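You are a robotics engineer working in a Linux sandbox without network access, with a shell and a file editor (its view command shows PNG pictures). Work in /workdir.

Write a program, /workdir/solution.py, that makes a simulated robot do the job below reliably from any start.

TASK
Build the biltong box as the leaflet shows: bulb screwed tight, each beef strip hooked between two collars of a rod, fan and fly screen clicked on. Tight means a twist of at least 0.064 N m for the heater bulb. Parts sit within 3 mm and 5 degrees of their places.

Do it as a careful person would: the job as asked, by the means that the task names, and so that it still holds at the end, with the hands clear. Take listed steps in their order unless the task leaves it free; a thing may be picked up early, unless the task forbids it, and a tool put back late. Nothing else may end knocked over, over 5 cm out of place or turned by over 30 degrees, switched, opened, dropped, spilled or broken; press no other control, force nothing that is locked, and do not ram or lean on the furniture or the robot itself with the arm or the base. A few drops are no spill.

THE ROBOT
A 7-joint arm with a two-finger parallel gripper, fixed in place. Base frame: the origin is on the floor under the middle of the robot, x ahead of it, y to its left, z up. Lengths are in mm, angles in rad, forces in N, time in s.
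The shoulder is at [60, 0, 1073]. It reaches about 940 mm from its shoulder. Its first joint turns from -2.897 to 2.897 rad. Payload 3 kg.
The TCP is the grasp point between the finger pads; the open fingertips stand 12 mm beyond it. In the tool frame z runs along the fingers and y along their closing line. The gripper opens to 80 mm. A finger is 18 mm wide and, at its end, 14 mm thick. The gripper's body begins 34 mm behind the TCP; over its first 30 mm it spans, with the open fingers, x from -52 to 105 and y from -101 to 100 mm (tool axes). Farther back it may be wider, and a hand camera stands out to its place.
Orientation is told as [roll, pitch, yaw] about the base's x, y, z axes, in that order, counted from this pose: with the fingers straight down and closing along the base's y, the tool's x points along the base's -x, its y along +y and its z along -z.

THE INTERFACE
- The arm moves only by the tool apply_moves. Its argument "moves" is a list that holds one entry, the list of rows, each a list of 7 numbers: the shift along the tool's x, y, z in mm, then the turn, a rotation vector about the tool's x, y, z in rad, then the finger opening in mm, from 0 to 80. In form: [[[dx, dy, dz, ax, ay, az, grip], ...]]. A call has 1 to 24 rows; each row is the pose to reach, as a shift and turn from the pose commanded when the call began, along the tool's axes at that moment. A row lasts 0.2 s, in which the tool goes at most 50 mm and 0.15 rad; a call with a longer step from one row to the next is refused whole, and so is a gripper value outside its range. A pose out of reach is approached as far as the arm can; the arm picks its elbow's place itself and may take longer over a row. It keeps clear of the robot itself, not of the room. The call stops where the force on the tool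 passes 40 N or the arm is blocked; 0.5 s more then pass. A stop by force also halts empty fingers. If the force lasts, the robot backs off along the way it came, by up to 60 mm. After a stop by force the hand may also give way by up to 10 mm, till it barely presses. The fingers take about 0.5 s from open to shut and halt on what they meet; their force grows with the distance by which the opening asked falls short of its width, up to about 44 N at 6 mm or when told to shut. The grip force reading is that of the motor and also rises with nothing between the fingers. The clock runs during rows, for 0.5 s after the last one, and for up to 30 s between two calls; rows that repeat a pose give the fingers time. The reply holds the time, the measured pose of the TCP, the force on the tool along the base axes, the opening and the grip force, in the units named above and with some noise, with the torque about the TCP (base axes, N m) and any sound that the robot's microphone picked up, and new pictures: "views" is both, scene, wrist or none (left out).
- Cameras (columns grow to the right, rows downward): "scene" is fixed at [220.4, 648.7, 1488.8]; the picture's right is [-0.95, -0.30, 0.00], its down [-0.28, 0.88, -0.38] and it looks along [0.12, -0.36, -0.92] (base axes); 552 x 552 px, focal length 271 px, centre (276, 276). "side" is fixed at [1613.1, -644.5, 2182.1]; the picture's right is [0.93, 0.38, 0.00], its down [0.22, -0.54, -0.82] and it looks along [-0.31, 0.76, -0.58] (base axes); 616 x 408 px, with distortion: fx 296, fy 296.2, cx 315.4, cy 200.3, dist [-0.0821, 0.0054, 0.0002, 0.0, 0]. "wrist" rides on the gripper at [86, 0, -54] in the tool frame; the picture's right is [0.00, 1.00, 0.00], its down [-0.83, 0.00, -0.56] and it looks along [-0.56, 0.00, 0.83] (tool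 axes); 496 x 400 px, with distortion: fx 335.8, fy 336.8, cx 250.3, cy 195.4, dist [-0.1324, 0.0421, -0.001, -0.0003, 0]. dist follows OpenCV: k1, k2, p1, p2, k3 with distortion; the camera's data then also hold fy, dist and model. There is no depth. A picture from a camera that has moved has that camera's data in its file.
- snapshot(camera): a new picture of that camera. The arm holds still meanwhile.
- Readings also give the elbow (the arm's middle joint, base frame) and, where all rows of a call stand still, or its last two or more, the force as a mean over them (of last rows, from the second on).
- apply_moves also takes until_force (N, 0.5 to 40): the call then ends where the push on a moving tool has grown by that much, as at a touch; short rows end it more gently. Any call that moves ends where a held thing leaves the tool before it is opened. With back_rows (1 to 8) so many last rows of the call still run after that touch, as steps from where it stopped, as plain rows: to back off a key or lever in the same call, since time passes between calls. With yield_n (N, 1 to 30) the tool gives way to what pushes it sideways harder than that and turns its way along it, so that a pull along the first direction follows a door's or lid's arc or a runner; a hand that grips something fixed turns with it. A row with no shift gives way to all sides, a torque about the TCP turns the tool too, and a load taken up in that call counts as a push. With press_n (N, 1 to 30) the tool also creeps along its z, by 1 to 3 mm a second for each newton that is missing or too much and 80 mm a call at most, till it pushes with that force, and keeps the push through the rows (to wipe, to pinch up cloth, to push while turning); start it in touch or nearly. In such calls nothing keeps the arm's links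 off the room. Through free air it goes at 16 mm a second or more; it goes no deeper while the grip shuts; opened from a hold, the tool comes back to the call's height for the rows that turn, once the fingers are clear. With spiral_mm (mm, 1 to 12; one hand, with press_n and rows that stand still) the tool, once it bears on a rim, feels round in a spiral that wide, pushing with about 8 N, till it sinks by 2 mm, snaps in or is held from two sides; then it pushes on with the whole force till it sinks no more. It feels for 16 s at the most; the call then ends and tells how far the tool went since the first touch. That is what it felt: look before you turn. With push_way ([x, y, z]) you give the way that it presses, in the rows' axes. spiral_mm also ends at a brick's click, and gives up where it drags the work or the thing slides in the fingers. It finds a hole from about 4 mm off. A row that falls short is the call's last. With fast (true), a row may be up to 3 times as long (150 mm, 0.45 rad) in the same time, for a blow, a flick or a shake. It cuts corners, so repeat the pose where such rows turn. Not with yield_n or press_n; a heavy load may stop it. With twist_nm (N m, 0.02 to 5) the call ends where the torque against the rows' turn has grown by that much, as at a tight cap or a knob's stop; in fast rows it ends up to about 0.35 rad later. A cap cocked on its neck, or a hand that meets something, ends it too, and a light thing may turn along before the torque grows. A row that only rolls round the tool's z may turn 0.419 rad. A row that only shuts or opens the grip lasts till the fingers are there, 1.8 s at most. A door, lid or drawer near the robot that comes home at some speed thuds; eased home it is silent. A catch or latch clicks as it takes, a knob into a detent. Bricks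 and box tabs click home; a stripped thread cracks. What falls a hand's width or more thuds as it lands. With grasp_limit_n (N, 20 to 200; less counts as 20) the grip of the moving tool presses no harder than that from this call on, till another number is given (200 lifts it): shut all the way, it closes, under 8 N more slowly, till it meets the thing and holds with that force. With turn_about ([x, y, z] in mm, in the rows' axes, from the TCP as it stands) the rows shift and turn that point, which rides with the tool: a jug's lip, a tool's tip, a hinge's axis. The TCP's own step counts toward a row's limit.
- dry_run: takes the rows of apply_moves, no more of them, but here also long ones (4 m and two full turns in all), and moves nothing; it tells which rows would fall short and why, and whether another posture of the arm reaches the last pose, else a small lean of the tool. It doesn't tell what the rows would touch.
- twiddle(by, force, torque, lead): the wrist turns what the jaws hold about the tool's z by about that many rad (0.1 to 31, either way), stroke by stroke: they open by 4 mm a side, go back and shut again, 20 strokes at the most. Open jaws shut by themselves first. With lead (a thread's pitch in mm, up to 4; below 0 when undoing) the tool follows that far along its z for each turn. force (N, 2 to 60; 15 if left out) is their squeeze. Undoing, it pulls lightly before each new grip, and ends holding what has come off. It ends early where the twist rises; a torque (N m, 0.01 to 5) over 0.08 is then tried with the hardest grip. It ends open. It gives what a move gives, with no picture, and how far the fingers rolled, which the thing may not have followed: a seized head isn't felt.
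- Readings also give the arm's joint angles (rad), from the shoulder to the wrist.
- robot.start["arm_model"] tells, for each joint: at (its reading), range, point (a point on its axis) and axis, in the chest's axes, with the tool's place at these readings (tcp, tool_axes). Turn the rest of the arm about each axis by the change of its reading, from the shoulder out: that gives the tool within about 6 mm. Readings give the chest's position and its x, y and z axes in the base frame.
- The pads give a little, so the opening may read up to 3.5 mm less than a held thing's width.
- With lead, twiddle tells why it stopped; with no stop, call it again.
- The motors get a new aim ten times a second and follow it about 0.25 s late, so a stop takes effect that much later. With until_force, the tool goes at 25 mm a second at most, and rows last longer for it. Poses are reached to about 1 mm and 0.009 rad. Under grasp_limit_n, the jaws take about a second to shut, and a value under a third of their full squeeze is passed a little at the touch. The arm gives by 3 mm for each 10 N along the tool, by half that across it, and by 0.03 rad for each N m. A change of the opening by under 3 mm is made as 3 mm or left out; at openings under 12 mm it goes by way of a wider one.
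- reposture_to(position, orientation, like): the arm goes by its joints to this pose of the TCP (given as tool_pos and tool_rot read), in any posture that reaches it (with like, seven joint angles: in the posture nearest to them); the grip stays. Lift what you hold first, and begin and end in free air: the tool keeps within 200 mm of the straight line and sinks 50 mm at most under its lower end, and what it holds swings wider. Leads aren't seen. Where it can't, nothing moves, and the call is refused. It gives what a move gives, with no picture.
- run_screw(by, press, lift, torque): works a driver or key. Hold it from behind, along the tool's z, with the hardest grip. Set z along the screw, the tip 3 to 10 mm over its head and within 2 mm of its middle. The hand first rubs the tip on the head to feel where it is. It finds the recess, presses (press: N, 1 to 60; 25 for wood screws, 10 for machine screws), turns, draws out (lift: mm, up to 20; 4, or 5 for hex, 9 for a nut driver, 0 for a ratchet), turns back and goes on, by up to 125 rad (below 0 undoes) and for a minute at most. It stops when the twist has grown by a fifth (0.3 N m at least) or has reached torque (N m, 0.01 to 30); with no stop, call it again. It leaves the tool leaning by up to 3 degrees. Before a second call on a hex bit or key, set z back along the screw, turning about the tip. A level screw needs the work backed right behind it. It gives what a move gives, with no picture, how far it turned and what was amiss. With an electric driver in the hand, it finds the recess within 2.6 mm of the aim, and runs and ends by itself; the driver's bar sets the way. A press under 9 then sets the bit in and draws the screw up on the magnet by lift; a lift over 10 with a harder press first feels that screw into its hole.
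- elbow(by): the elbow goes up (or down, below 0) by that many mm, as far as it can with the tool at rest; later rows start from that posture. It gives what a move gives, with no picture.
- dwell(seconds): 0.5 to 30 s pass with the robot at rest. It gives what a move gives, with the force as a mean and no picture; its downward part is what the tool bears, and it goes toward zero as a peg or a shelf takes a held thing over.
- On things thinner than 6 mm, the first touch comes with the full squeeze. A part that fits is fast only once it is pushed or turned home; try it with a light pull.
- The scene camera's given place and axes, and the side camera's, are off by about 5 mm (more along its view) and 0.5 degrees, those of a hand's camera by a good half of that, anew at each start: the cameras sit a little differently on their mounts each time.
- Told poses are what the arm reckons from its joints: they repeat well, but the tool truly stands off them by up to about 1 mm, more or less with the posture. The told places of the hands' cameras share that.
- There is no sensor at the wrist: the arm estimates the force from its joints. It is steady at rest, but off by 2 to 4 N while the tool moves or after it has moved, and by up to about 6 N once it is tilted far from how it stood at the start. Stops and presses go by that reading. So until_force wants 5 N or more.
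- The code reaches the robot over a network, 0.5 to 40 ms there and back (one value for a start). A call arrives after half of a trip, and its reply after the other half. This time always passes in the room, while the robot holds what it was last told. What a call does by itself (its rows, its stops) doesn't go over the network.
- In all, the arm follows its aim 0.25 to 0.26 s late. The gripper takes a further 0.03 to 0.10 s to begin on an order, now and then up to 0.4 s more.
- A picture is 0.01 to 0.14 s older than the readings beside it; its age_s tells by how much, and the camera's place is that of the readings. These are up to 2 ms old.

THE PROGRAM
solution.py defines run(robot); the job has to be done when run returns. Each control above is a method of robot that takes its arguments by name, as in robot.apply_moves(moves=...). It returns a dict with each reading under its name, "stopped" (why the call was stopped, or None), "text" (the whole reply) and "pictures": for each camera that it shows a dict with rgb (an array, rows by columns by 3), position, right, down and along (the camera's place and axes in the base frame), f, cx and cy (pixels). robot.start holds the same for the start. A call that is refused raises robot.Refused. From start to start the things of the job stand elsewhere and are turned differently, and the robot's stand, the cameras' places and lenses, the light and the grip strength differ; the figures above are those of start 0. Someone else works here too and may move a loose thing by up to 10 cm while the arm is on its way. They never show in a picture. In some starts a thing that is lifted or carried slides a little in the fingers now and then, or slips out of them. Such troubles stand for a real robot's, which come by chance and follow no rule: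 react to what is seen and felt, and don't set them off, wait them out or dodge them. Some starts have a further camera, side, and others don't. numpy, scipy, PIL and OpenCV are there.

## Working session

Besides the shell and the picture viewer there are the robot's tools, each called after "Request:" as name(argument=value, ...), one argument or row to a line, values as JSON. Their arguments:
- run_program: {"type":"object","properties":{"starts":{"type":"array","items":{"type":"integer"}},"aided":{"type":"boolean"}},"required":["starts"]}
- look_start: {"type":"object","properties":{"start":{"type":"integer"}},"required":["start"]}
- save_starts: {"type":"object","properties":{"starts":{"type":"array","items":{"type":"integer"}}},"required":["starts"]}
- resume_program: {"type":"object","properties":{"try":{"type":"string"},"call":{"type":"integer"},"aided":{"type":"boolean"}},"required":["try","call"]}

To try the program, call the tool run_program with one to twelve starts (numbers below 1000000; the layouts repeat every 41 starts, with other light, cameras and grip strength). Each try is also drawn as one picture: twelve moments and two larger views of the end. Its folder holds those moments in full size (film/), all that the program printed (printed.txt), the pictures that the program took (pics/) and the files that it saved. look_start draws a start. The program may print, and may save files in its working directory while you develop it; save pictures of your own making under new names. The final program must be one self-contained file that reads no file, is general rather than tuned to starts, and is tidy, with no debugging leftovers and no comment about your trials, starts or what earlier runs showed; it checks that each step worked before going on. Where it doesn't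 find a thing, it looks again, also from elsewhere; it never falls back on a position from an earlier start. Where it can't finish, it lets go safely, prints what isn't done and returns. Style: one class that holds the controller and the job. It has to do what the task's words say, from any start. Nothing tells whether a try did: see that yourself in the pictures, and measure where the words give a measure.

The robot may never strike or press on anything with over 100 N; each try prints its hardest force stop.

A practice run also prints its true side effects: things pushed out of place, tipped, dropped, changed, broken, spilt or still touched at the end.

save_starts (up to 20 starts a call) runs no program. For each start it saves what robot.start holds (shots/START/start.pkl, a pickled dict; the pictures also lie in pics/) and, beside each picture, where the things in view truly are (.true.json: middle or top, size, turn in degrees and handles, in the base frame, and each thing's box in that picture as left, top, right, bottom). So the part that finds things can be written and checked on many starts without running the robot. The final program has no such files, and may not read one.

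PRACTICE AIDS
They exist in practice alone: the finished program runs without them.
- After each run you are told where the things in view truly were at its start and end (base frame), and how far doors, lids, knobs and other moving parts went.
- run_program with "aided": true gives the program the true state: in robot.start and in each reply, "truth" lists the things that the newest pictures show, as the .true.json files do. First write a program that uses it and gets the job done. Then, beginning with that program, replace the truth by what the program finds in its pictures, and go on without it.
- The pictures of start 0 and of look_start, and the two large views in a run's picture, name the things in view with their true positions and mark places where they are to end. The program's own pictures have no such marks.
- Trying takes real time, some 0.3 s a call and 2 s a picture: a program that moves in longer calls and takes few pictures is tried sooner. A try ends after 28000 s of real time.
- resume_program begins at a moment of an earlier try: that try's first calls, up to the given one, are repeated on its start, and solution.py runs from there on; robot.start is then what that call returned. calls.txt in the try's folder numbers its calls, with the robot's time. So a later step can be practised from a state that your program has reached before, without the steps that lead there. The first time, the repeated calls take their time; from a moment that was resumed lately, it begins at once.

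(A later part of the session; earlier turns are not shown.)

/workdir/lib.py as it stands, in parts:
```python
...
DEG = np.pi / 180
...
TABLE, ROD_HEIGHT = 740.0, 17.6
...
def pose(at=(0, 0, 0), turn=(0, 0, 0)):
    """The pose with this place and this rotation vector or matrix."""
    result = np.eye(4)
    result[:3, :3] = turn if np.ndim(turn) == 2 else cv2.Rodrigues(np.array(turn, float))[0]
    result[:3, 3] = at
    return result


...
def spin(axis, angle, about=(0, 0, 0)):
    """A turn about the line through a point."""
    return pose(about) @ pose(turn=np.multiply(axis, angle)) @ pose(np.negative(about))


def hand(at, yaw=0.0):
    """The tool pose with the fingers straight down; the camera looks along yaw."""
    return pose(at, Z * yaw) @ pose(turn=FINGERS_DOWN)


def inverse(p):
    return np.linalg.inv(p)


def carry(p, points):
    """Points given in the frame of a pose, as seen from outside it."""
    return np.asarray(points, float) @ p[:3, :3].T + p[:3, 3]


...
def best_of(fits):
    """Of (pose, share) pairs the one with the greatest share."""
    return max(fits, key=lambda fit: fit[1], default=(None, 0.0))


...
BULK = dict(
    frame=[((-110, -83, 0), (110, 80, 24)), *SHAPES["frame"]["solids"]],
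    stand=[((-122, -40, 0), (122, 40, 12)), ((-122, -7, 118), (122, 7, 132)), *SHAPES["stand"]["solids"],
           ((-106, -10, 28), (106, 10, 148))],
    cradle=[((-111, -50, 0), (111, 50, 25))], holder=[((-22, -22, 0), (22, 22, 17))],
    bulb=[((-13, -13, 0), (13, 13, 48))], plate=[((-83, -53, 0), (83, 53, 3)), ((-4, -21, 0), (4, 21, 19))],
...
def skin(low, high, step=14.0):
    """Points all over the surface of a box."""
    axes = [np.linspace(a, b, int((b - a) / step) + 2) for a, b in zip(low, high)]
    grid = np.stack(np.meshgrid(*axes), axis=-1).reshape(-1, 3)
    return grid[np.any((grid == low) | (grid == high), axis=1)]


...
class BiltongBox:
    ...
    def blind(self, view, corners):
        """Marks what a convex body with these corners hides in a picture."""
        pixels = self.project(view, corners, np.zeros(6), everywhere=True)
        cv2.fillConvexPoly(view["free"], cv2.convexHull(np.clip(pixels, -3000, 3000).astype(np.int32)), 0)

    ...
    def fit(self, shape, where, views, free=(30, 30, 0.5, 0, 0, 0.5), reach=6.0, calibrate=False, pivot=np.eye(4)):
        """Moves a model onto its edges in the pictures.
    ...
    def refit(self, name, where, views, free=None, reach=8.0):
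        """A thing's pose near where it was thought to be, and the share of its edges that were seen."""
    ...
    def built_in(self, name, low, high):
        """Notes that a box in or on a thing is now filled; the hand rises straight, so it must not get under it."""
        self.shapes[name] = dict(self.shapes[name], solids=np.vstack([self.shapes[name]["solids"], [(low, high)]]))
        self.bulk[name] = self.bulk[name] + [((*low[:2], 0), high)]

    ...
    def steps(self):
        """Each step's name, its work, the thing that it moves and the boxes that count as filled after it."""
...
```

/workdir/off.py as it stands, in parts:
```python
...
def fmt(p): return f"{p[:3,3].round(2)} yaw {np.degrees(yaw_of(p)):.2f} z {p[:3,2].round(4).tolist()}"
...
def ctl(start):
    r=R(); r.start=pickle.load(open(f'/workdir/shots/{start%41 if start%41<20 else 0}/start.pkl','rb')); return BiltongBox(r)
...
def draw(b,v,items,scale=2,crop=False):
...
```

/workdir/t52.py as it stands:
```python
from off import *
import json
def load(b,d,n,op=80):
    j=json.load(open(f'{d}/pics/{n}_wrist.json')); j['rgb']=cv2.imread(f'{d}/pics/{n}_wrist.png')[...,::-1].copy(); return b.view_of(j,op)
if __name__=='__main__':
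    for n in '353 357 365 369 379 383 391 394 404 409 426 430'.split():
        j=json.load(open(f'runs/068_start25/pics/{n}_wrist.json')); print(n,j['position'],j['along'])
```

Request:
run_program(
  starts=[25,31,32,33,34,35,36,37,38,39,40],
)

```text
start 25: the program ran to its end; ended at 1406 s after 735 calls; force stops 0; side effects: none; picture: runs/069_start25/film.png
truly, at the start (base frame, mm): biltong box frame middle [544.0, 425.0, 852.0], turned 45.0 degrees; drip plate middle [657.0, 246.0, 749.0], turned 35.0 degrees; notched end panel middle [393.0, 632.0, 852.0], turned -65.0 degrees; notched end panel middle [429.0, 649.0, 852.0], turned -65.0 degrees; clear front panel middle [465.0, 666.0, 852.0], turned -65.0 degrees; white back panel middle [501.0, 683.0, 852.0], turned -65.0 degrees; hanging rod middle [396.0, 261.0, 758.0], turned -45.0 degrees; hanging rod middle [421.0, 287.0, 758.0], turned -45.0 degrees; hanging rod middle [446.0, 312.0, 758.0], turned -45.0 degrees; hooked beef strip middle [736.0, 122.0, 828.0], turned 43.0 degrees; hooked beef strip middle [764.0, 147.0, 828.0], turned 43.0 degrees; hooked beef strip middle [791.0, 172.0, 828.0], turned 43.0 degrees; hooked beef strip middle [818.0, 197.0, 828.0], turned 43.0 degrees; hooked beef strip middle [845.0, 222.0, 828.0], turned 43.0 degrees; hooked beef strip middle [872.0, 247.0, 828.0], turned 43.0 degrees; biltong box lid middle [203.0, 569.0, 754.0], turned -56.0 degrees
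truly, at the end (base frame, mm): biltong box frame middle [544.0, 425.0, 852.0], turned 45.0 degrees; white back panel middle [493.0, 475.0, 864.0], turned -135.0 degrees; biltong box lid middle [542.0, 428.0, 971.0], turned -135.0 degrees; small round fan middle [542.0, 428.0, 989.0], turned -21.0 degrees; teal fly screen middle [542.0, 428.0, 1000.0], turned 50.0 degrees; panel rack middle [434.0, 638.0, 761.0], turned -68.0 degrees; biltong box leaflet middle [865.0, 512.0, 873.0], turned -56.0 degrees
The biltong box is built.

start 31: the program ran to its end; ended at 1368 s after 766 calls; force stops 0; side effects: none; picture: runs/069_start31/film.png
truly, at the start (base frame, mm): biltong box frame middle [536.0, 18.0, 852.0], turned -90.0 degrees; drip plate middle [571.0, -180.0, 749.0], turned -174.0 degrees; notched end panel middle [558.0, 245.0, 852.0], turned -67.0 degrees; notched end panel middle [595.0, 260.0, 852.0], turned -67.0 degrees; clear front panel middle [632.0, 276.0, 852.0], turned -67.0 degrees; white back panel middle [669.0, 291.0, 852.0], turned -67.0 degrees; hanging rod middle [323.0, 54.0, 758.0], turned -101.0 degrees; hanging rod middle [359.0, 47.0, 758.0], turned -101.0 degrees; hanging rod middle [394.0, 41.0, 758.0], turned -101.0 degrees; hooked beef strip middle [448.0, -325.0, 828.0], turned 2.0 degrees; hooked beef strip middle [485.0, -324.0, 828.0], turned 2.0 degrees; hooked beef strip middle [522.0, -322.0, 828.0], turned 2.0 degrees; hooked beef strip middle [559.0, -320.0, 828.0], turned 2.0 degrees; hooked beef strip middle [596.0, -319.0, 828.0], turned 2.0 degrees; hooked beef strip middle [633.0, -317.0, 828.0], turned 2.0 degrees; biltong box lid middle [387.0, 343.0, 754.0], turned -95.0 degrees
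truly, at the end (base frame, mm): biltong box frame middle [566.0, 38.0, 852.0], turned -87.0 degrees; drip plate middle [569.0, 38.0, 823.0], turned -87.0 degrees; notched end panel middle [573.0, -61.0, 864.0], turned 3.0 degrees; notched end panel middle [562.0, 137.0, 864.0], turned -177.0 degrees; clear front panel middle [499.0, 34.0, 864.0], turned -87.0 degrees; white back panel middle [637.0, 42.0, 864.0], turned -87.0 degrees; hooked beef strip middle [535.0, -7.0, 895.0], turned 93.0 degrees; biltong box lid middle [568.0, 37.0, 971.0], turned -87.0 degrees; small round fan middle [568.0, 37.0, 989.0], turned -58.0 degrees; teal fly screen middle [568.0, 37.0, 1000.0], turned -41.0 degrees; rod rest middle [359.0, 47.0, 750.0], turned -101.0 degrees; panel rack middle [615.0, 269.0, 761.0], turned -68.0 degrees; biltong box leaflet middle [835.0, -134.0, 873.0], turned -78.0 degrees; bulb stand middle [337.0, -155.0, 748.0], turned -98.0 degrees
rod 1: the frame could not be located
The biltong box is built.

start 32: the program ran to its end; ended at 2142 s after 1102 calls; force stops 0; side effects: none; picture: runs/069_start32/film.png
truly, at the start (base frame, mm): biltong box frame middle [558.0, 14.0, 852.0], turned -80.0 degrees; drip plate middle [514.0, -195.0, 749.0], turned -7.0 degrees; notched end panel middle [594.0, 280.0, 852.0], turned -97.0 degrees; notched end panel middle [633.0, 275.0, 852.0], turned -97.0 degrees; clear front panel middle [673.0, 271.0, 852.0], turned -97.0 degrees; white back panel middle [713.0, 266.0, 852.0], turned -97.0 degrees; hanging rod middle [309.0, 76.0, 758.0], turned -82.0 degrees; hanging rod middle [344.0, 81.0, 758.0], turned -82.0 degrees; hanging rod middle [380.0, 85.0, 758.0], turned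 -82.0 degrees; hooked beef strip middle [432.0, -354.0, 828.0], turned 8.0 degrees; hooked beef strip middle [469.0, -349.0, 828.0], turned 8.0 degrees; hooked beef strip middle [506.0, -344.0, 828.0], turned 8.0 degrees; hooked beef strip middle [542.0, -339.0, 828.0], turned 8.0 degrees; hooked beef strip middle [579.0, -334.0, 828.0], turned 8.0 degrees; hooked beef strip middle [616.0, -329.0, 828.0], turned 8.0 degrees; biltong box lid middle [432.0, 302.0, 754.0], turned 178.0 degrees
truly, at the end (base frame, mm): biltong box frame middle [597.0, 1.0, 852.0], turned -86.0 degrees; drip plate middle [598.0, 2.0, 823.0], turned 94.0 degrees; notched end panel middle [605.0, -97.0, 864.0], turned -176.0 degrees; notched end panel middle [592.0, 100.0, 864.0], turned -176.0 degrees; clear front panel middle [530.0, -3.0, 864.0], turned 94.0 degrees; hooked beef strip middle [566.0, -43.0, 895.0], turned 94.0 degrees; biltong box lid middle [600.0, 1.0, 971.0], turned 94.0 degrees; small round fan middle [600.0, 1.0, 989.0], turned -53.0 degrees; teal fly screen middle [600.0, 1.0, 1000.0], turned -69.0 degrees; biltong box leaflet middle [860.0, -52.0, 873.0], turned -89.0 degrees; bulb stand middle [414.0, -82.0, 748.0], turned -83.0 degrees; panel rack middle [655.0, 273.0, 761.0], turned -97.0 degrees; rod rest middle [346.0, 80.0, 750.0], turned -83.0 degrees
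strip 2: the hook slipped out of the fingers
strip 4: the hook slipped out of the fingers
The biltong box is built.

start 33: the program ran to its end; ended at 1318 s after 712 calls; force stops 0; side effects: none; picture: runs/069_start33/film.png
truly, at the start (base frame, mm): biltong box frame middle [432.0, 406.0, 852.0], turned -46.0 degrees; drip plate middle [548.0, 265.0, 749.0], turned 45.0 degrees; notched end panel middle [309.0, 649.0, 852.0], turned -59.0 degrees; notched end panel middle [343.0, 670.0, 852.0], turned -59.0 degrees; clear front panel middle [377.0, 691.0, 852.0], turned -59.0 degrees; white back panel middle [411.0, 711.0, 852.0], turned -59.0 degrees; hanging rod middle [267.0, 284.0, 758.0], turned -50.0 degrees; hanging rod middle [295.0, 306.0, 758.0], turned -50.0 degrees; hanging rod middle [322.0, 329.0, 758.0], turned -50.0 degrees; hooked beef strip middle [585.0, 133.0, 828.0], turned 39.0 degrees; hooked beef strip middle [614.0, 157.0, 828.0], turned 39.0 degrees; hooked beef strip middle [642.0, 180.0, 828.0], turned 39.0 degrees; hooked beef strip middle [671.0, 204.0, 828.0], turned 39.0 degrees; hooked beef strip middle [700.0, 227.0, 828.0], turned 39.0 degrees; hooked beef strip middle [728.0, 251.0, 828.0], turned 39.0 degrees; biltong box lid middle [125.0, 492.0, 754.0], turned 138.0 degrees
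truly, at the end (base frame, mm): biltong box frame middle [400.0, 424.0, 852.0], turned -49.0 degrees; drip plate middle [402.0, 426.0, 823.0], turned 131.0 degrees; notched end panel middle [467.0, 351.0, 864.0], turned -139.0 degrees; notched end panel middle [338.0, 500.0, 864.0], turned -139.0 degrees; clear front panel middle [349.0, 381.0, 864.0], turned -49.0 degrees; hanging rod middle [375.0, 403.0, 932.0], turned -49.0 degrees; hooked beef strip middle [402.0, 482.0, 895.0], turned 131.0 degrees; hooked beef strip middle [375.0, 458.0, 895.0], turned 131.0 degrees; hooked beef strip middle [403.0, 370.0, 895.0], turned 131.0 degrees; hooked beef strip middle [348.0, 434.0, 895.0], turned 131.0 degrees; biltong box lid middle [404.0, 425.0, 971.0], turned 131.0 degrees; small round fan middle [404.0, 425.0, 989.0], turned -10.0 degrees; teal fly screen middle [404.0, 425.0, 1000.0], turned -11.0 degrees; rod rest middle [298.0, 309.0, 750.0], turned -50.0 degrees; biltong box leaflet middle [697.0, 517.0, 873.0], turned -44.0 degrees; panel rack middle [362.0, 682.0, 761.0], turned -59.0 degrees
The biltong box is built.

start 34: the program ran to its end; ended at 1256 s after 682 calls; force stops 0; side effects: none; picture: runs/069_start34/film.png
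truly, at the start (base frame, mm): biltong box frame middle [356.0, 434.0, 852.0], turned -45.0 degrees; drip plate middle [485.0, 308.0, 749.0], turned 45.0 degrees; notched end panel middle [249.0, 704.0, 852.0], turned -67.0 degrees; notched end panel middle [286.0, 719.0, 852.0], turned -67.0 degrees; clear front panel middle [323.0, 735.0, 852.0], turned -67.0 degrees; white back panel middle [359.0, 751.0, 852.0], turned -67.0 degrees; hanging rod middle [215.0, 279.0, 758.0], turned -48.0 degrees; hanging rod middle [242.0, 303.0, 758.0], turned -48.0 degrees; hanging rod middle [269.0, 327.0, 758.0], turned -48.0 degrees; hooked beef strip middle [546.0, 159.0, 828.0], turned 42.0 degrees; hooked beef strip middle [574.0, 183.0, 828.0], turned 42.0 degrees; hooked beef strip middle [601.0, 208.0, 828.0], turned 42.0 degrees; hooked beef strip middle [629.0, 233.0, 828.0], turned 42.0 degrees; hooked beef strip middle [656.0, 257.0, 828.0], turned 42.0 degrees; hooked beef strip middle [684.0, 282.0, 828.0], turned 42.0 degrees; biltong box lid middle [136.0, 585.0, 754.0], turned -38.0 degrees
truly, at the end (base frame, mm): biltong box frame middle [355.0, 435.0, 852.0], turned -45.0 degrees; drip plate middle [355.0, 437.0, 823.0], turned 136.0 degrees; notched end panel middle [285.0, 506.0, 864.0], turned -135.0 degrees; clear front panel middle [307.0, 387.0, 864.0], turned -45.0 degrees; white back panel middle [404.0, 486.0, 864.0], turned -45.0 degrees; hanging rod middle [355.0, 436.0, 932.0], turned -45.0 degrees; hanging rod middle [330.0, 411.0, 932.0], turned -45.0 degrees; biltong box lid middle [356.0, 438.0, 971.0], turned -45.0 degrees; small round fan middle [356.0, 438.0, 989.0], turned 7.0 degrees; teal fly screen middle [356.0, 438.0,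 1000.0], turned 2.0 degrees; rod rest middle [224.0, 287.0, 750.0], turned -47.0 degrees; bulb stand middle [346.0, 184.0, 748.0], turned -34.0 degrees; biltong box leaflet middle [689.0, 532.0, 873.0], turned -44.0 degrees; panel rack middle [305.0, 728.0, 761.0], turned -67.0 degrees; hook stand middle [615.0, 220.0, 806.0], turned 42.0 degrees
The biltong box is built.

start 35: the program ran to its end; ended at 1293 s after 713 calls; force stops 0; side effects: none; picture: runs/069_start35/film.png
truly, at the start (base frame, mm): biltong box frame middle [333.0, 492.0, 852.0], turned -60.0 degrees; drip plate middle [500.0, 336.0, 749.0], turned 42.0 degrees; notched end panel middle [191.0, 732.0, 852.0], turned -65.0 degrees; notched end panel middle [227.0, 749.0, 852.0], turned -65.0 degrees; clear front panel middle [263.0, 766.0, 852.0], turned -65.0 degrees; white back panel middle [299.0, 783.0, 852.0], turned -65.0 degrees; hanging rod middle [159.0, 347.0, 758.0], turned -34.0 degrees; hanging rod middle [179.0, 377.0, 758.0], turned -34.0 degrees; hanging rod middle [199.0, 407.0, 758.0], turned -34.0 degrees; hooked beef strip middle [526.0, 179.0, 828.0], turned 41.0 degrees; hooked beef strip middle [554.0, 203.0, 828.0], turned 41.0 degrees; hooked beef strip middle [582.0, 228.0, 828.0], turned 41.0 degrees; hooked beef strip middle [609.0, 252.0, 828.0], turned 41.0 degrees; hooked beef strip middle [637.0, 276.0, 828.0], turned 41.0 degrees; hooked beef strip middle [665.0, 301.0, 828.0], turned 41.0 degrees; biltong box lid middle [16.0, 617.0, 754.0], turned -68.0 degrees
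truly, at the end (base frame, mm): biltong box frame middle [333.0, 491.0, 852.0], turned -60.0 degrees; notched end panel middle [284.0, 578.0, 864.0], turned -150.0 degrees; biltong box lid middle [334.0, 493.0, 971.0], turned -60.0 degrees; small round fan middle [334.0, 493.0, 989.0], turned -49.0 degrees; teal fly screen middle [334.0, 493.0, 1000.0], turned 24.0 degrees; rod rest middle [178.0, 376.0, 750.0], turned -34.0 degrees; biltong box leaflet middle [606.0, 630.0, 873.0], turned -41.0 degrees; bulb stand middle [320.0, 270.0, 748.0], turned -27.0 degrees; panel rack middle [239.0, 751.0, 761.0], turned -65.0 degrees
The biltong box is built.

start 36: the program ran to its end; ended at 1202 s after 666 calls; force stops 0; side effects: none; picture: runs/069_start36/film.png
truly, at the start (base frame, mm): biltong box frame middle [542.0, 376.0, 852.0], turned -48.0 degrees; drip plate middle [627.0, 189.0, 749.0], turned 47.0 degrees; notched end panel middle [364.0, 607.0, 852.0], turned -62.0 degrees; notched end panel middle [400.0, 626.0, 852.0], turned -62.0 degrees; clear front panel middle [435.0, 644.0, 852.0], turned -62.0 degrees; white back panel middle [470.0, 663.0, 852.0], turned -62.0 degrees; hanging rod middle [347.0, 234.0, 758.0], turned -47.0 degrees; hanging rod middle [373.0, 259.0, 758.0], turned -47.0 degrees; hanging rod middle [399.0, 283.0, 758.0], turned -47.0 degrees; hooked beef strip middle [708.0, 59.0, 828.0], turned 54.0 degrees; hooked beef strip middle [730.0, 89.0, 828.0], turned 54.0 degrees; hooked beef strip middle [752.0, 119.0, 828.0], turned 54.0 degrees; hooked beef strip middle [774.0, 148.0, 828.0], turned 54.0 degrees; hooked beef strip middle [796.0, 178.0, 828.0], turned 54.0 degrees; hooked beef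 strip middle [818.0, 208.0, 828.0], turned 54.0 degrees; biltong box lid middle [199.0, 557.0, 754.0], turned -50.0 degrees
truly, at the end (base frame, mm): biltong box frame middle [542.0, 377.0, 852.0], turned -48.0 degrees; notched end panel middle [476.0, 451.0, 864.0], turned -138.0 degrees; biltong box lid middle [543.0, 379.0, 971.0], turned -48.0 degrees; small round fan middle [543.0, 379.0, 989.0], turned 157.0 degrees; teal fly screen middle [543.0, 379.0, 1000.0], turned -27.0 degrees; biltong box leaflet middle [804.0, 512.0, 873.0], turned -44.0 degrees; rod rest middle [373.0, 259.0, 750.0], turned -47.0 degrees; bulb stand middle [490.0, 119.0, 748.0], turned -37.0 degrees; panel rack middle [419.0, 636.0, 761.0], turned -62.0 degrees; hook stand middle [762.0, 134.0, 806.0], turned 54.0 degrees
The biltong box is built.

start 37: the program ran to its end; ended at 1415 s after 724 calls; force stops 0; side effects: none; picture: runs/069_start37/film.png
truly, at the start (base frame, mm): biltong box frame middle [471.0, 462.0, 852.0], turned -50.0 degrees; drip plate middle [662.0, 353.0, 749.0], turned 50.0 degrees; notched end panel middle [399.0, 734.0, 852.0], turned -9.0 degrees; notched end panel middle [406.0, 773.0, 852.0], turned -9.0 degrees; clear front panel middle [412.0, 813.0, 852.0], turned -9.0 degrees; white back panel middle [418.0, 852.0, 852.0], turned -9.0 degrees; hanging rod middle [316.0, 313.0, 758.0], turned -45.0 degrees; hanging rod middle [341.0, 339.0, 758.0], turned -45.0 degrees; hanging rod middle [367.0, 364.0, 758.0], turned -45.0 degrees; hooked beef strip middle [664.0, 154.0, 828.0], turned 49.0 degrees; hooked beef strip middle [688.0, 182.0, 828.0], turned 49.0 degrees; hooked beef strip middle [713.0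, 210.0, 828.0], turned 49.0 degrees; hooked beef strip middle [737.0, 238.0, 828.0], turned 49.0 degrees; hooked beef strip middle [761.0, 265.0, 828.0], turned 49.0 degrees; hooked beef strip middle [786.0, 293.0, 828.0], turned 49.0 degrees; biltong box lid middle [222.0, 615.0, 754.0], turned -18.0 degrees
truly, at the end (base frame, mm): biltong box frame middle [471.0, 462.0, 852.0], turned -50.0 degrees; drip plate middle [473.0, 463.0, 823.0], turned 130.0 degrees; notched end panel middle [536.0, 387.0, 864.0], turned 40.0 degrees; notched end panel middle [408.0, 538.0, 864.0], turned -140.0 degrees; clear front panel middle [419.0, 418.0, 864.0], turned -50.0 degrees; biltong box lid middle [473.0, 463.0, 971.0], turned -50.0 degrees; small round fan middle [473.0, 463.0, 989.0], turned 5.0 degrees; teal fly screen middle [473.0, 463.0, 1000.0], turned -5.0 degrees; rod rest middle [342.0, 339.0, 750.0], turned -46.0 degrees; bulb stand middle [524.0, 261.0, 748.0], turned -33.0 degrees; biltong box leaflet middle [766.0, 627.0, 873.0], turned -56.0 degrees; panel rack middle [409.0, 753.0, 761.0], turned 13.0 degrees
The biltong box is built.

start 38: the program ran to its end; ended at 1473 s after 774 calls; force stops 0; side effects: none; picture: runs/069_start38/film.png
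truly, at the start (base frame, mm): biltong box frame middle [523.0, 451.0, 852.0], turned -40.0 degrees; drip plate middle [671.0, 323.0, 749.0], turned 40.0 degrees; notched end panel middle [355.0, 658.0, 852.0], turned -41.0 degrees; notched end panel middle [381.0, 689.0, 852.0], turned -41.0 degrees; clear front panel middle [407.0, 719.0, 852.0], turned -41.0 degrees; white back panel middle [433.0, 749.0, 852.0], turned -41.0 degrees; hanging rod middle [383.0, 299.0, 758.0], turned -55.0 degrees; hanging rod middle [412.0, 320.0, 758.0], turned -55.0 degrees; hanging rod middle [441.0, 341.0, 758.0], turned -55.0 degrees; hooked beef strip middle [688.0, 133.0, 828.0], turned 45.0 degrees; hooked beef strip middle [714.0, 160.0, 828.0], turned 45.0 degrees; hooked beef strip middle [740.0, 186.0, 828.0], turned 45.0 degrees; hooked beef strip middle [766.0, 212.0, 828.0], turned 45.0 degrees; hooked beef strip middle [792.0, 238.0, 828.0], turned 45.0 degrees; hooked beef strip middle [818.0, 265.0, 828.0], turned 45.0 degrees; biltong box lid middle [203.0, 583.0, 754.0], turned -39.0 degrees
truly, at the end (base frame, mm): biltong box frame middle [523.0, 451.0, 852.0], turned -40.0 degrees; biltong box lid middle [526.0, 453.0, 971.0], turned -40.0 degrees; small round fan middle [526.0, 453.0, 989.0], turned 123.0 degrees; teal fly screen middle [526.0, 453.0, 1000.0], turned -58.0 degrees; biltong box leaflet middle [825.0, 553.0, 873.0], turned -30.0 degrees; panel rack middle [377.0, 670.0, 761.0], turned -45.0 degrees; hook stand middle [753.0, 199.0, 806.0], turned 45.0 degrees
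the fan: the fan did not go into its seat
The biltong box is built.

start 39: the program ran to its end; ended at 1263 s after 682 calls; force stops 0; side effects: none; picture: runs/069_start39/film.png
truly, at the start (base frame, mm): biltong box frame middle [367.0, 484.0, 852.0], turned -43.0 degrees; drip plate middle [564.0, 371.0, 749.0], turned 40.0 degrees; notched end panel middle [232.0, 651.0, 852.0], turned -30.0 degrees; notched end panel middle [252.0, 685.0, 852.0], turned -30.0 degrees; clear front panel middle [272.0, 720.0, 852.0], turned -30.0 degrees; white back panel middle [292.0, 754.0, 852.0], turned -30.0 degrees; hanging rod middle [253.0, 308.0, 758.0], turned -37.0 degrees; hanging rod middle [275.0, 337.0, 758.0], turned -37.0 degrees; hanging rod middle [296.0, 366.0, 758.0], turned -37.0 degrees; hooked beef strip middle [546.0, 174.0, 828.0], turned 44.0 degrees; hooked beef strip middle [573.0, 199.0, 828.0], turned 44.0 degrees; hooked beef strip middle [599.0, 225.0, 828.0], turned 44.0 degrees; hooked beef strip middle [626.0, 251.0, 828.0], turned 44.0 degrees; hooked beef strip middle [652.0, 277.0, 828.0], turned 44.0 degrees; hooked beef strip middle [679.0, 303.0, 828.0], turned 44.0 degrees; biltong box lid middle [61.0, 547.0, 754.0], turned 121.0 degrees
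truly, at the end (base frame, mm): biltong box frame middle [368.0, 484.0, 852.0], turned -43.0 degrees; notched end panel middle [441.0, 418.0, 864.0], turned -133.0 degrees; notched end panel middle [297.0, 553.0, 864.0], turned -133.0 degrees; white back panel middle [416.0, 536.0, 864.0], turned 137.0 degrees; biltong box lid middle [369.0, 486.0, 971.0], turned 137.0 degrees; small round fan middle [369.0, 486.0, 989.0], turned -16.0 degrees; teal fly screen middle [369.0, 486.0, 1000.0], turned -30.0 degrees; biltong box leaflet middle [654.0, 599.0, 873.0], turned -40.0 degrees; panel rack middle [263.0, 704.0, 761.0], turned -31.0 degrees; bulb stand middle [414.0, 163.0, 748.0], turned -48.0 degrees
The biltong box is built.

start 40: the program ran to its end; ended at 1268 s after 691 calls; force stops 0; side effects: none; picture: runs/069_start40/film.png
truly, at the start (base frame, mm): biltong box frame middle [342.0, 453.0, 852.0], turned -42.0 degrees; drip plate middle [488.0, 316.0, 749.0], turned 54.0 degrees; notched end panel middle [266.0, 677.0, 852.0], turned -26.0 degrees; notched end panel middle [283.0, 713.0, 852.0], turned -26.0 degrees; clear front panel middle [300.0, 749.0, 852.0], turned -26.0 degrees; white back panel middle [318.0, 785.0, 852.0], turned -26.0 degrees; hanging rod middle [151.0, 339.0, 758.0], turned -47.0 degrees; hanging rod middle [178.0, 363.0, 758.0], turned -47.0 degrees; hanging rod middle [204.0, 388.0, 758.0], turned -47.0 degrees; hooked beef strip middle [544.0, 163.0, 828.0], turned 43.0 degrees; hooked beef strip middle [571.0, 189.0, 828.0], turned 43.0 degrees; hooked beef strip middle [598.0, 214.0, 828.0], turned 43.0 degrees; hooked beef strip middle [625.0, 239.0, 828.0], turned 43.0 degrees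; hooked beef strip middle [652.0, 265.0, 828.0], turned 43.0 degrees; hooked beef strip middle [679.0, 290.0, 828.0], turned 43.0 degrees; biltong box lid middle [55.0, 606.0, 754.0], turned -151.0 degrees
truly, at the end (base frame, mm): biltong box frame middle [341.0, 452.0, 852.0], turned -42.0 degrees; notched end panel middle [268.0, 519.0, 864.0], turned -132.0 degrees; white back panel middle [387.0, 505.0, 864.0], turned -42.0 degrees; biltong box lid middle [341.0, 454.0, 971.0], turned 138.0 degrees; small round fan middle [341.0, 454.0, 989.0], turned -19.0 degrees; teal fly screen middle [341.0, 454.0, 1000.0], turned 13.0 degrees; rod rest middle [145.0, 334.0, 750.0], turned -54.0 degrees; panel rack middle [274.0, 694.0, 761.0], turned -25.0 degrees; bulb stand middle [299.0, 212.0, 748.0], turned -30.0 degrees; biltong box leaflet middle [682.0, 531.0, 873.0], turned -42.0 degrees
The biltong box is built.
```

```bash
cd /workdir; cat > t57.py <<'E'
import glob,json,cv2,numpy as np
ims=[]
for s in (25,31,32,33,34,35,36,37,38,39,40):
    P=sorted(glob.glob(f'runs/069_start{s}/pics/*_wrist.png'),key=lambda p:int(p.split('/')[-1].split('_')[0]))
    c=[]
    for k in range(-26,-12):
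        j=json.load(open(P[k][:-3]+'json'))
        if abs(j['position'][2]-1124)<4: c.append(k)
    k=c[-1] if c else -14
    print(s,c,P[k]); im=cv2.imread(P[k]); cv2.putText(im,str(s),(5,24),0,0.9,(0,255,255),2); ims.append(im)
ims.append(np.zeros_like(ims[0]))
cv2.imwrite('/tmp/top.png',np.vstack([np.hstack(ims[i:i+4]) for i in range(0,12,4)]))
E
python3 t57.py
```

```text
25 [-20, -14] runs/069_start25/pics/670_wrist.png
31 [-14] runs/069_start31/pics/705_wrist.png
32 [-14] runs/069_start32/pics/1055_wrist.png
33 [-21, -19, -18] runs/069_start33/pics/638_wrist.png
34 [-14] runs/069_start34/pics/622_wrist.png
35 [-18] runs/069_start35/pics/630_wrist.png
36 [-14] runs/069_start36/pics/601_wrist.png
37 [-14] runs/069_start37/pics/664_wrist.png
38 [-18] runs/069_start38/pics/675_wrist.png
39 [-14] runs/069_start39/pics/620_wrist.png
40 [-14] runs/069_start40/pics/629_wrist.png
```

View /tmp/top.png

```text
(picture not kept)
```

```bash
cd /workdir; cat > t58.py <<'E'
import glob,json,cv2,numpy as np
def pics(s): return sorted(glob.glob(f'runs/069_start{s}/pics/*_wrist.png'),key=lambda p:int(p.split('/')[-1].split('_')[0]))
def sheet(items,out,cols=4):
    ims=[]
    for lab,p in items:
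        im=cv2.resize(cv2.imread(p),(496,400)); cv2.putText(im,str(lab),(5,24),0,0.8,(0,255,255),2); ims.append(im)
    while len(ims)%cols: ims.append(np.zeros_like(ims[0]))
    cv2.imwrite(out,np.vstack([np.hstack(ims[i:i+cols]) for i in range(0,len(ims),cols)]))
if __name__=='__main__':
    sheet([('33 before lid',pics(33)[-21])]+[(s,sorted(glob.glob(f'runs/069_start{s}/film/*.png'))[-1]) for s in (25,31,32,33,34,35,36,37,38,39,40)],'/tmp/end.png')
    P=pics(38); sheet([(p.split('/')[-1][:4],p) for p in P[-14:-2]],'/tmp/f38.png')
    P=pics(31); print([(k,p.split('/')[-1][:4],json.load(open(p[:-3]+'json'))['position']) for k,p in enumerate(P)][38:62])
E
python3 t58.py
```

```text
[(38, '312_', [475.8, 129.1, 1105.4]), (39, '315_', [511.7, 224.2, 1157.2]), (40, '318_', [708.2, 199.9, 1119.1]), (41, '329_', [575.9, -120.1, 1226.4]), (42, '339_', [641.4, -46.0, 1104.9]), (43, '345_', [326.9, 6.2, 945.1]), (44, '352_', [576.0, -109.2, 1125.1]), (45, '355_', [444.0, 84.5, 1211.6]), (46, '358_', [458.7, -40.2, 1211.3]), (47, '361_', [575.6, -109.7, 1149.7]), (48, '365_', [444.0, 84.7, 1211.8]), (49, '368_', [458.9, -40.1, 1211.6]), (50, '371_', [575.2, -110.3, 1174.2]), (51, '374_', [444.3, 84.3, 1211.4]), (52, '377_', [459.0, -39.5, 1211.1]), (53, '380_', [576.2, -109.8, 1199.3]), (54, '383_', [444.3, 84.0, 1211.2]), (55, '386_', [458.8, -40.1, 1211.6]), (56, '393_', [327.3, 5.7, 870.6]), (57, '402_', [326.6, 6.1, 946.0]), (58, '410_', [574.5, -111.0, 1125.1]), (59, '414_', [590.2, -7.1, 1056.0]), (60, '423_', [579.2, -7.6, 1091.8]), (61, '428_', [347.8, -41.0, 946.7])]
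```

View /tmp/end.png

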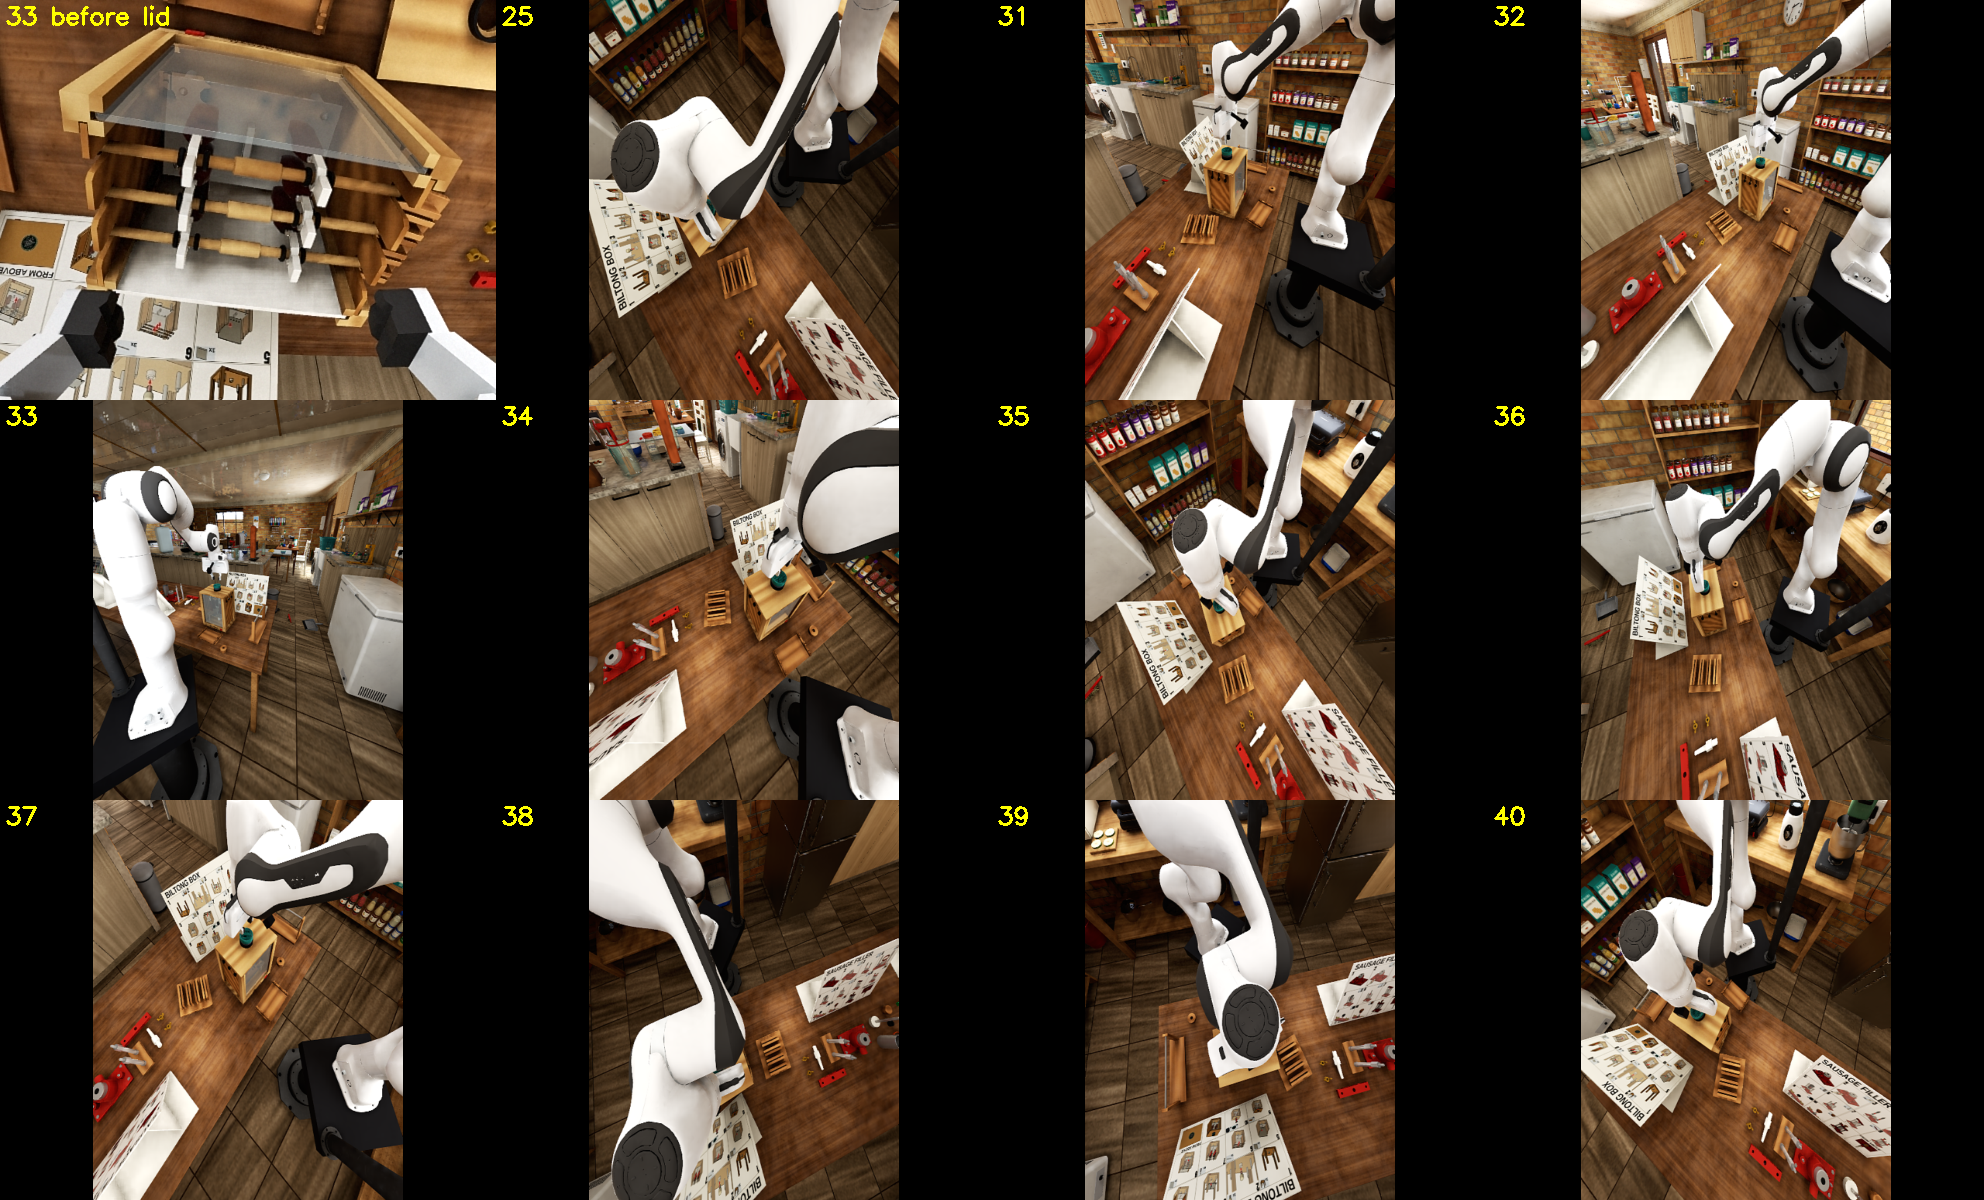

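View /tmp/f38.png

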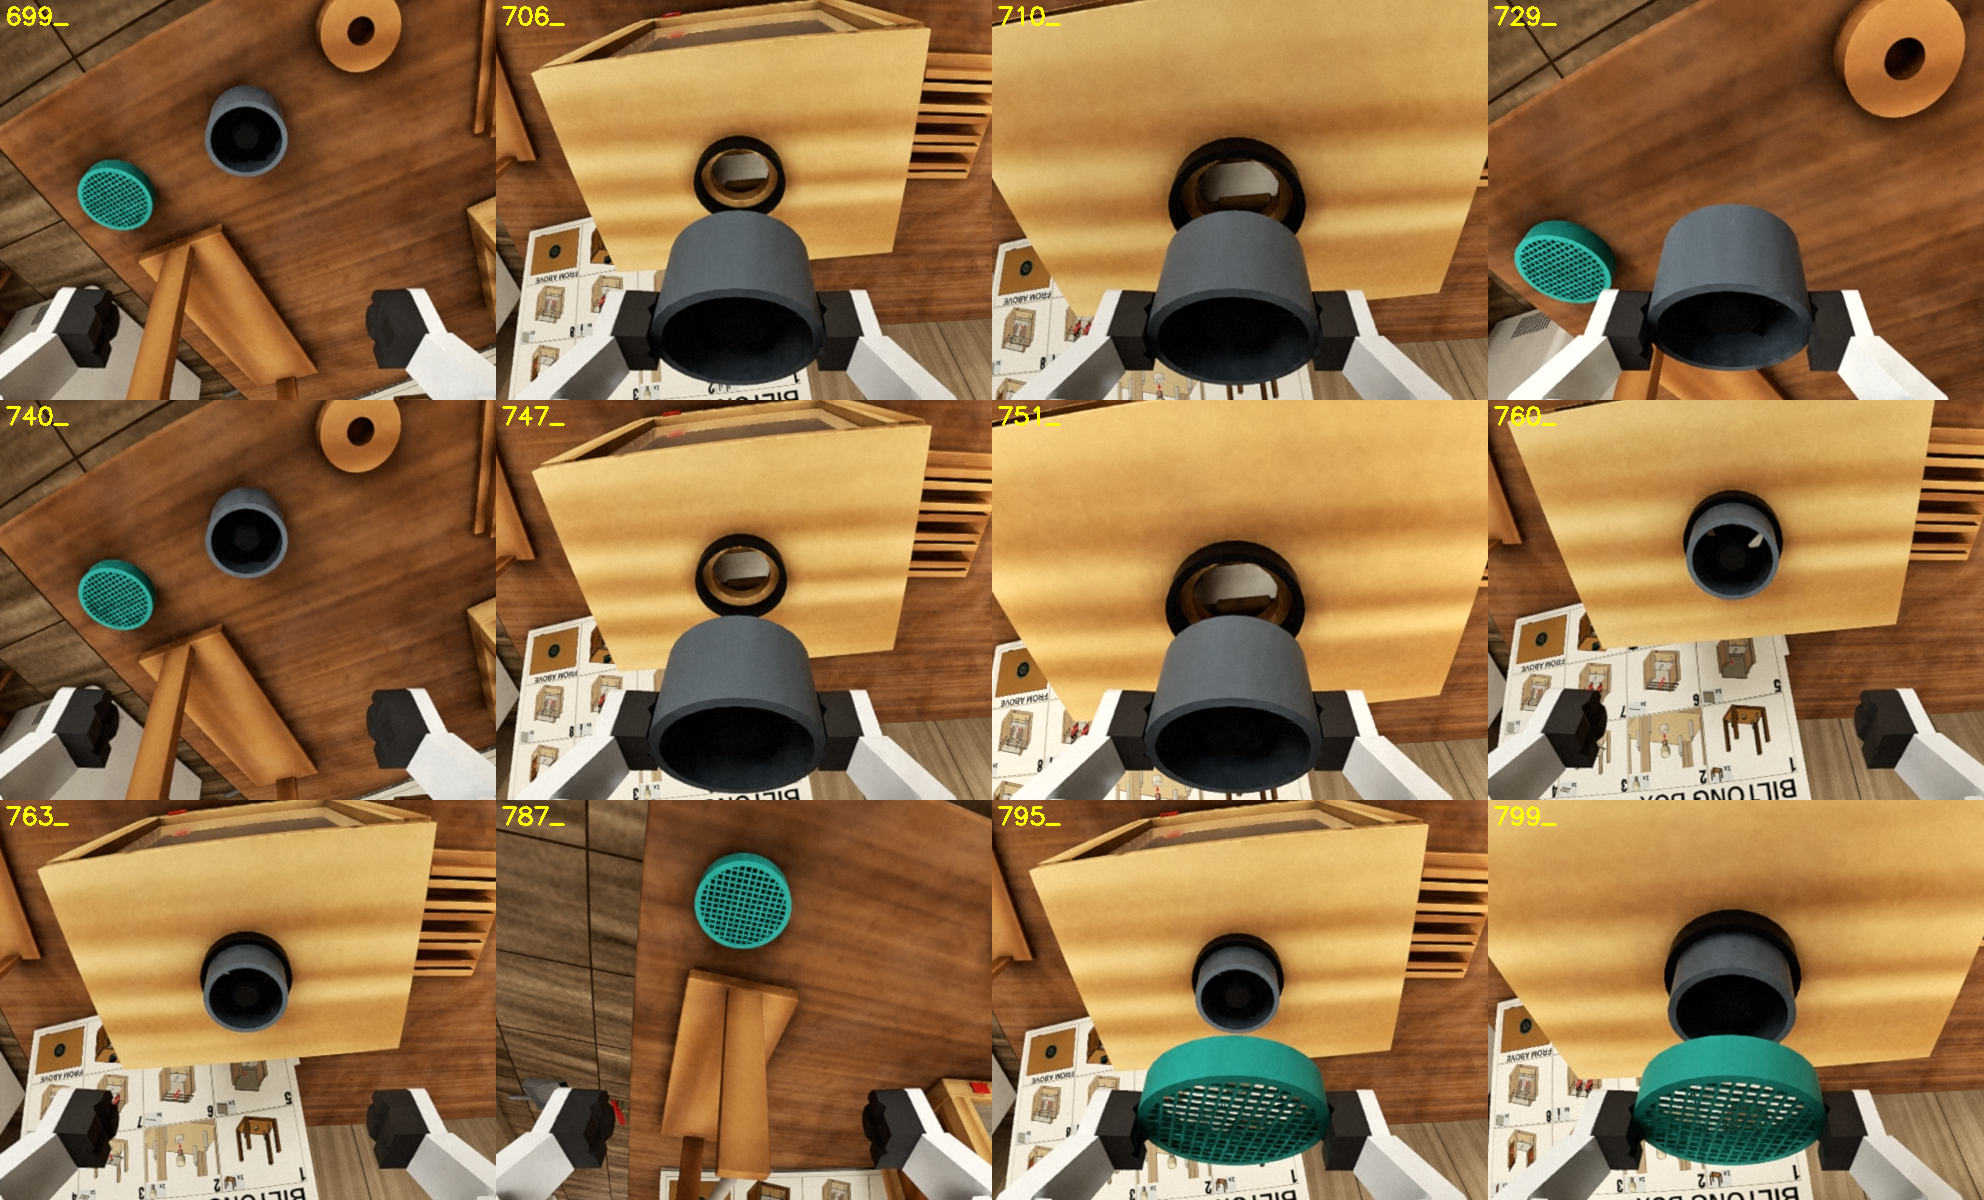

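```bash
cd /workdir; cat src/*.py > lib.py; cat > t59.py <<'E'
from t52 import *
b=ctl(0); d='runs/069_start31'; S=b.steps()
for k in(3,5,6,7):
    for whole,c in S[k][3]: b.built_in(whole,*np.sort(c,axis=0))
F=pose([568,38,740],Z*-87*DEG)
g=hand(ROD_HEIGHT*Z+5*Z,0)
V={}
for n in '352 355 358 361 371 380 410'.split():
    v=load(b,d,n,10)
    for low,high in BULK['rod']: b.blind(v,carry(v['tool']@inverse(g),skin(np.subtract(low,1.5),np.add(high,1.5),25)))
    V[n]=v
w,s=best_of(b.refit('frame',x,list(V.values())) for x in (F,F@spin(Z,np.pi))); print(fmt(w),s)
for _ in range(2): w,s=b.fit(b.shapes['frame'],w,list(V.values()),(3,3,0.5,0,0,0.02),4,calibrate=True)
print(fmt(w),s,b.camera_fix)
ims=[]
for n,v in V.items():
    x,s=b.refit('frame',w,[v]); print(n,fmt(x),round(s,3)); ims.append(draw(b,v,[(b.shapes['frame'],x)],1.35 if 0 else 2))
cv2.imwrite('/tmp/f31.png',np.vstack([np.hstack([ims[0],ims[3]]),np.hstack([ims[1],ims[6]])])[...,::-1])
E
python3 t59.py
```

```text
[568.19  37.87 740.  ] yaw -86.94 z [0.0, 0.0, 1.0] 0.6671619613670133
[567.47  36.62 739.97] yaw -86.70 z [0.0, 0.0, 1.0] 0.7481371087928465 [-0.63 -0.67 -0.76  0.29  1.34  0.33]
352 [567.47  36.58 739.97] yaw -86.66 z [0.0, 0.0, 1.0] 0.745
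355 [567.52  36.67 739.97] yaw -86.79 z [0.0, 0.0, 1.0] 0.827
358 [567.48  36.55 739.97] yaw -86.78 z [0.0, 0.0, 1.0] 0.754
361 [567.5   36.7  739.97] yaw -86.66 z [0.0, 0.0, 1.0] 0.736
371 [567.33  36.44 739.97] yaw -86.68 z [0.0, 0.0, 1.0] 0.737
380 [567.59  36.66 739.97] yaw -86.70 z [0.0, 0.0, 1.0] 0.759
410 [567.42  36.68 739.97] yaw -86.68 z [0.0, 0.0, 1.0] 0.743
```

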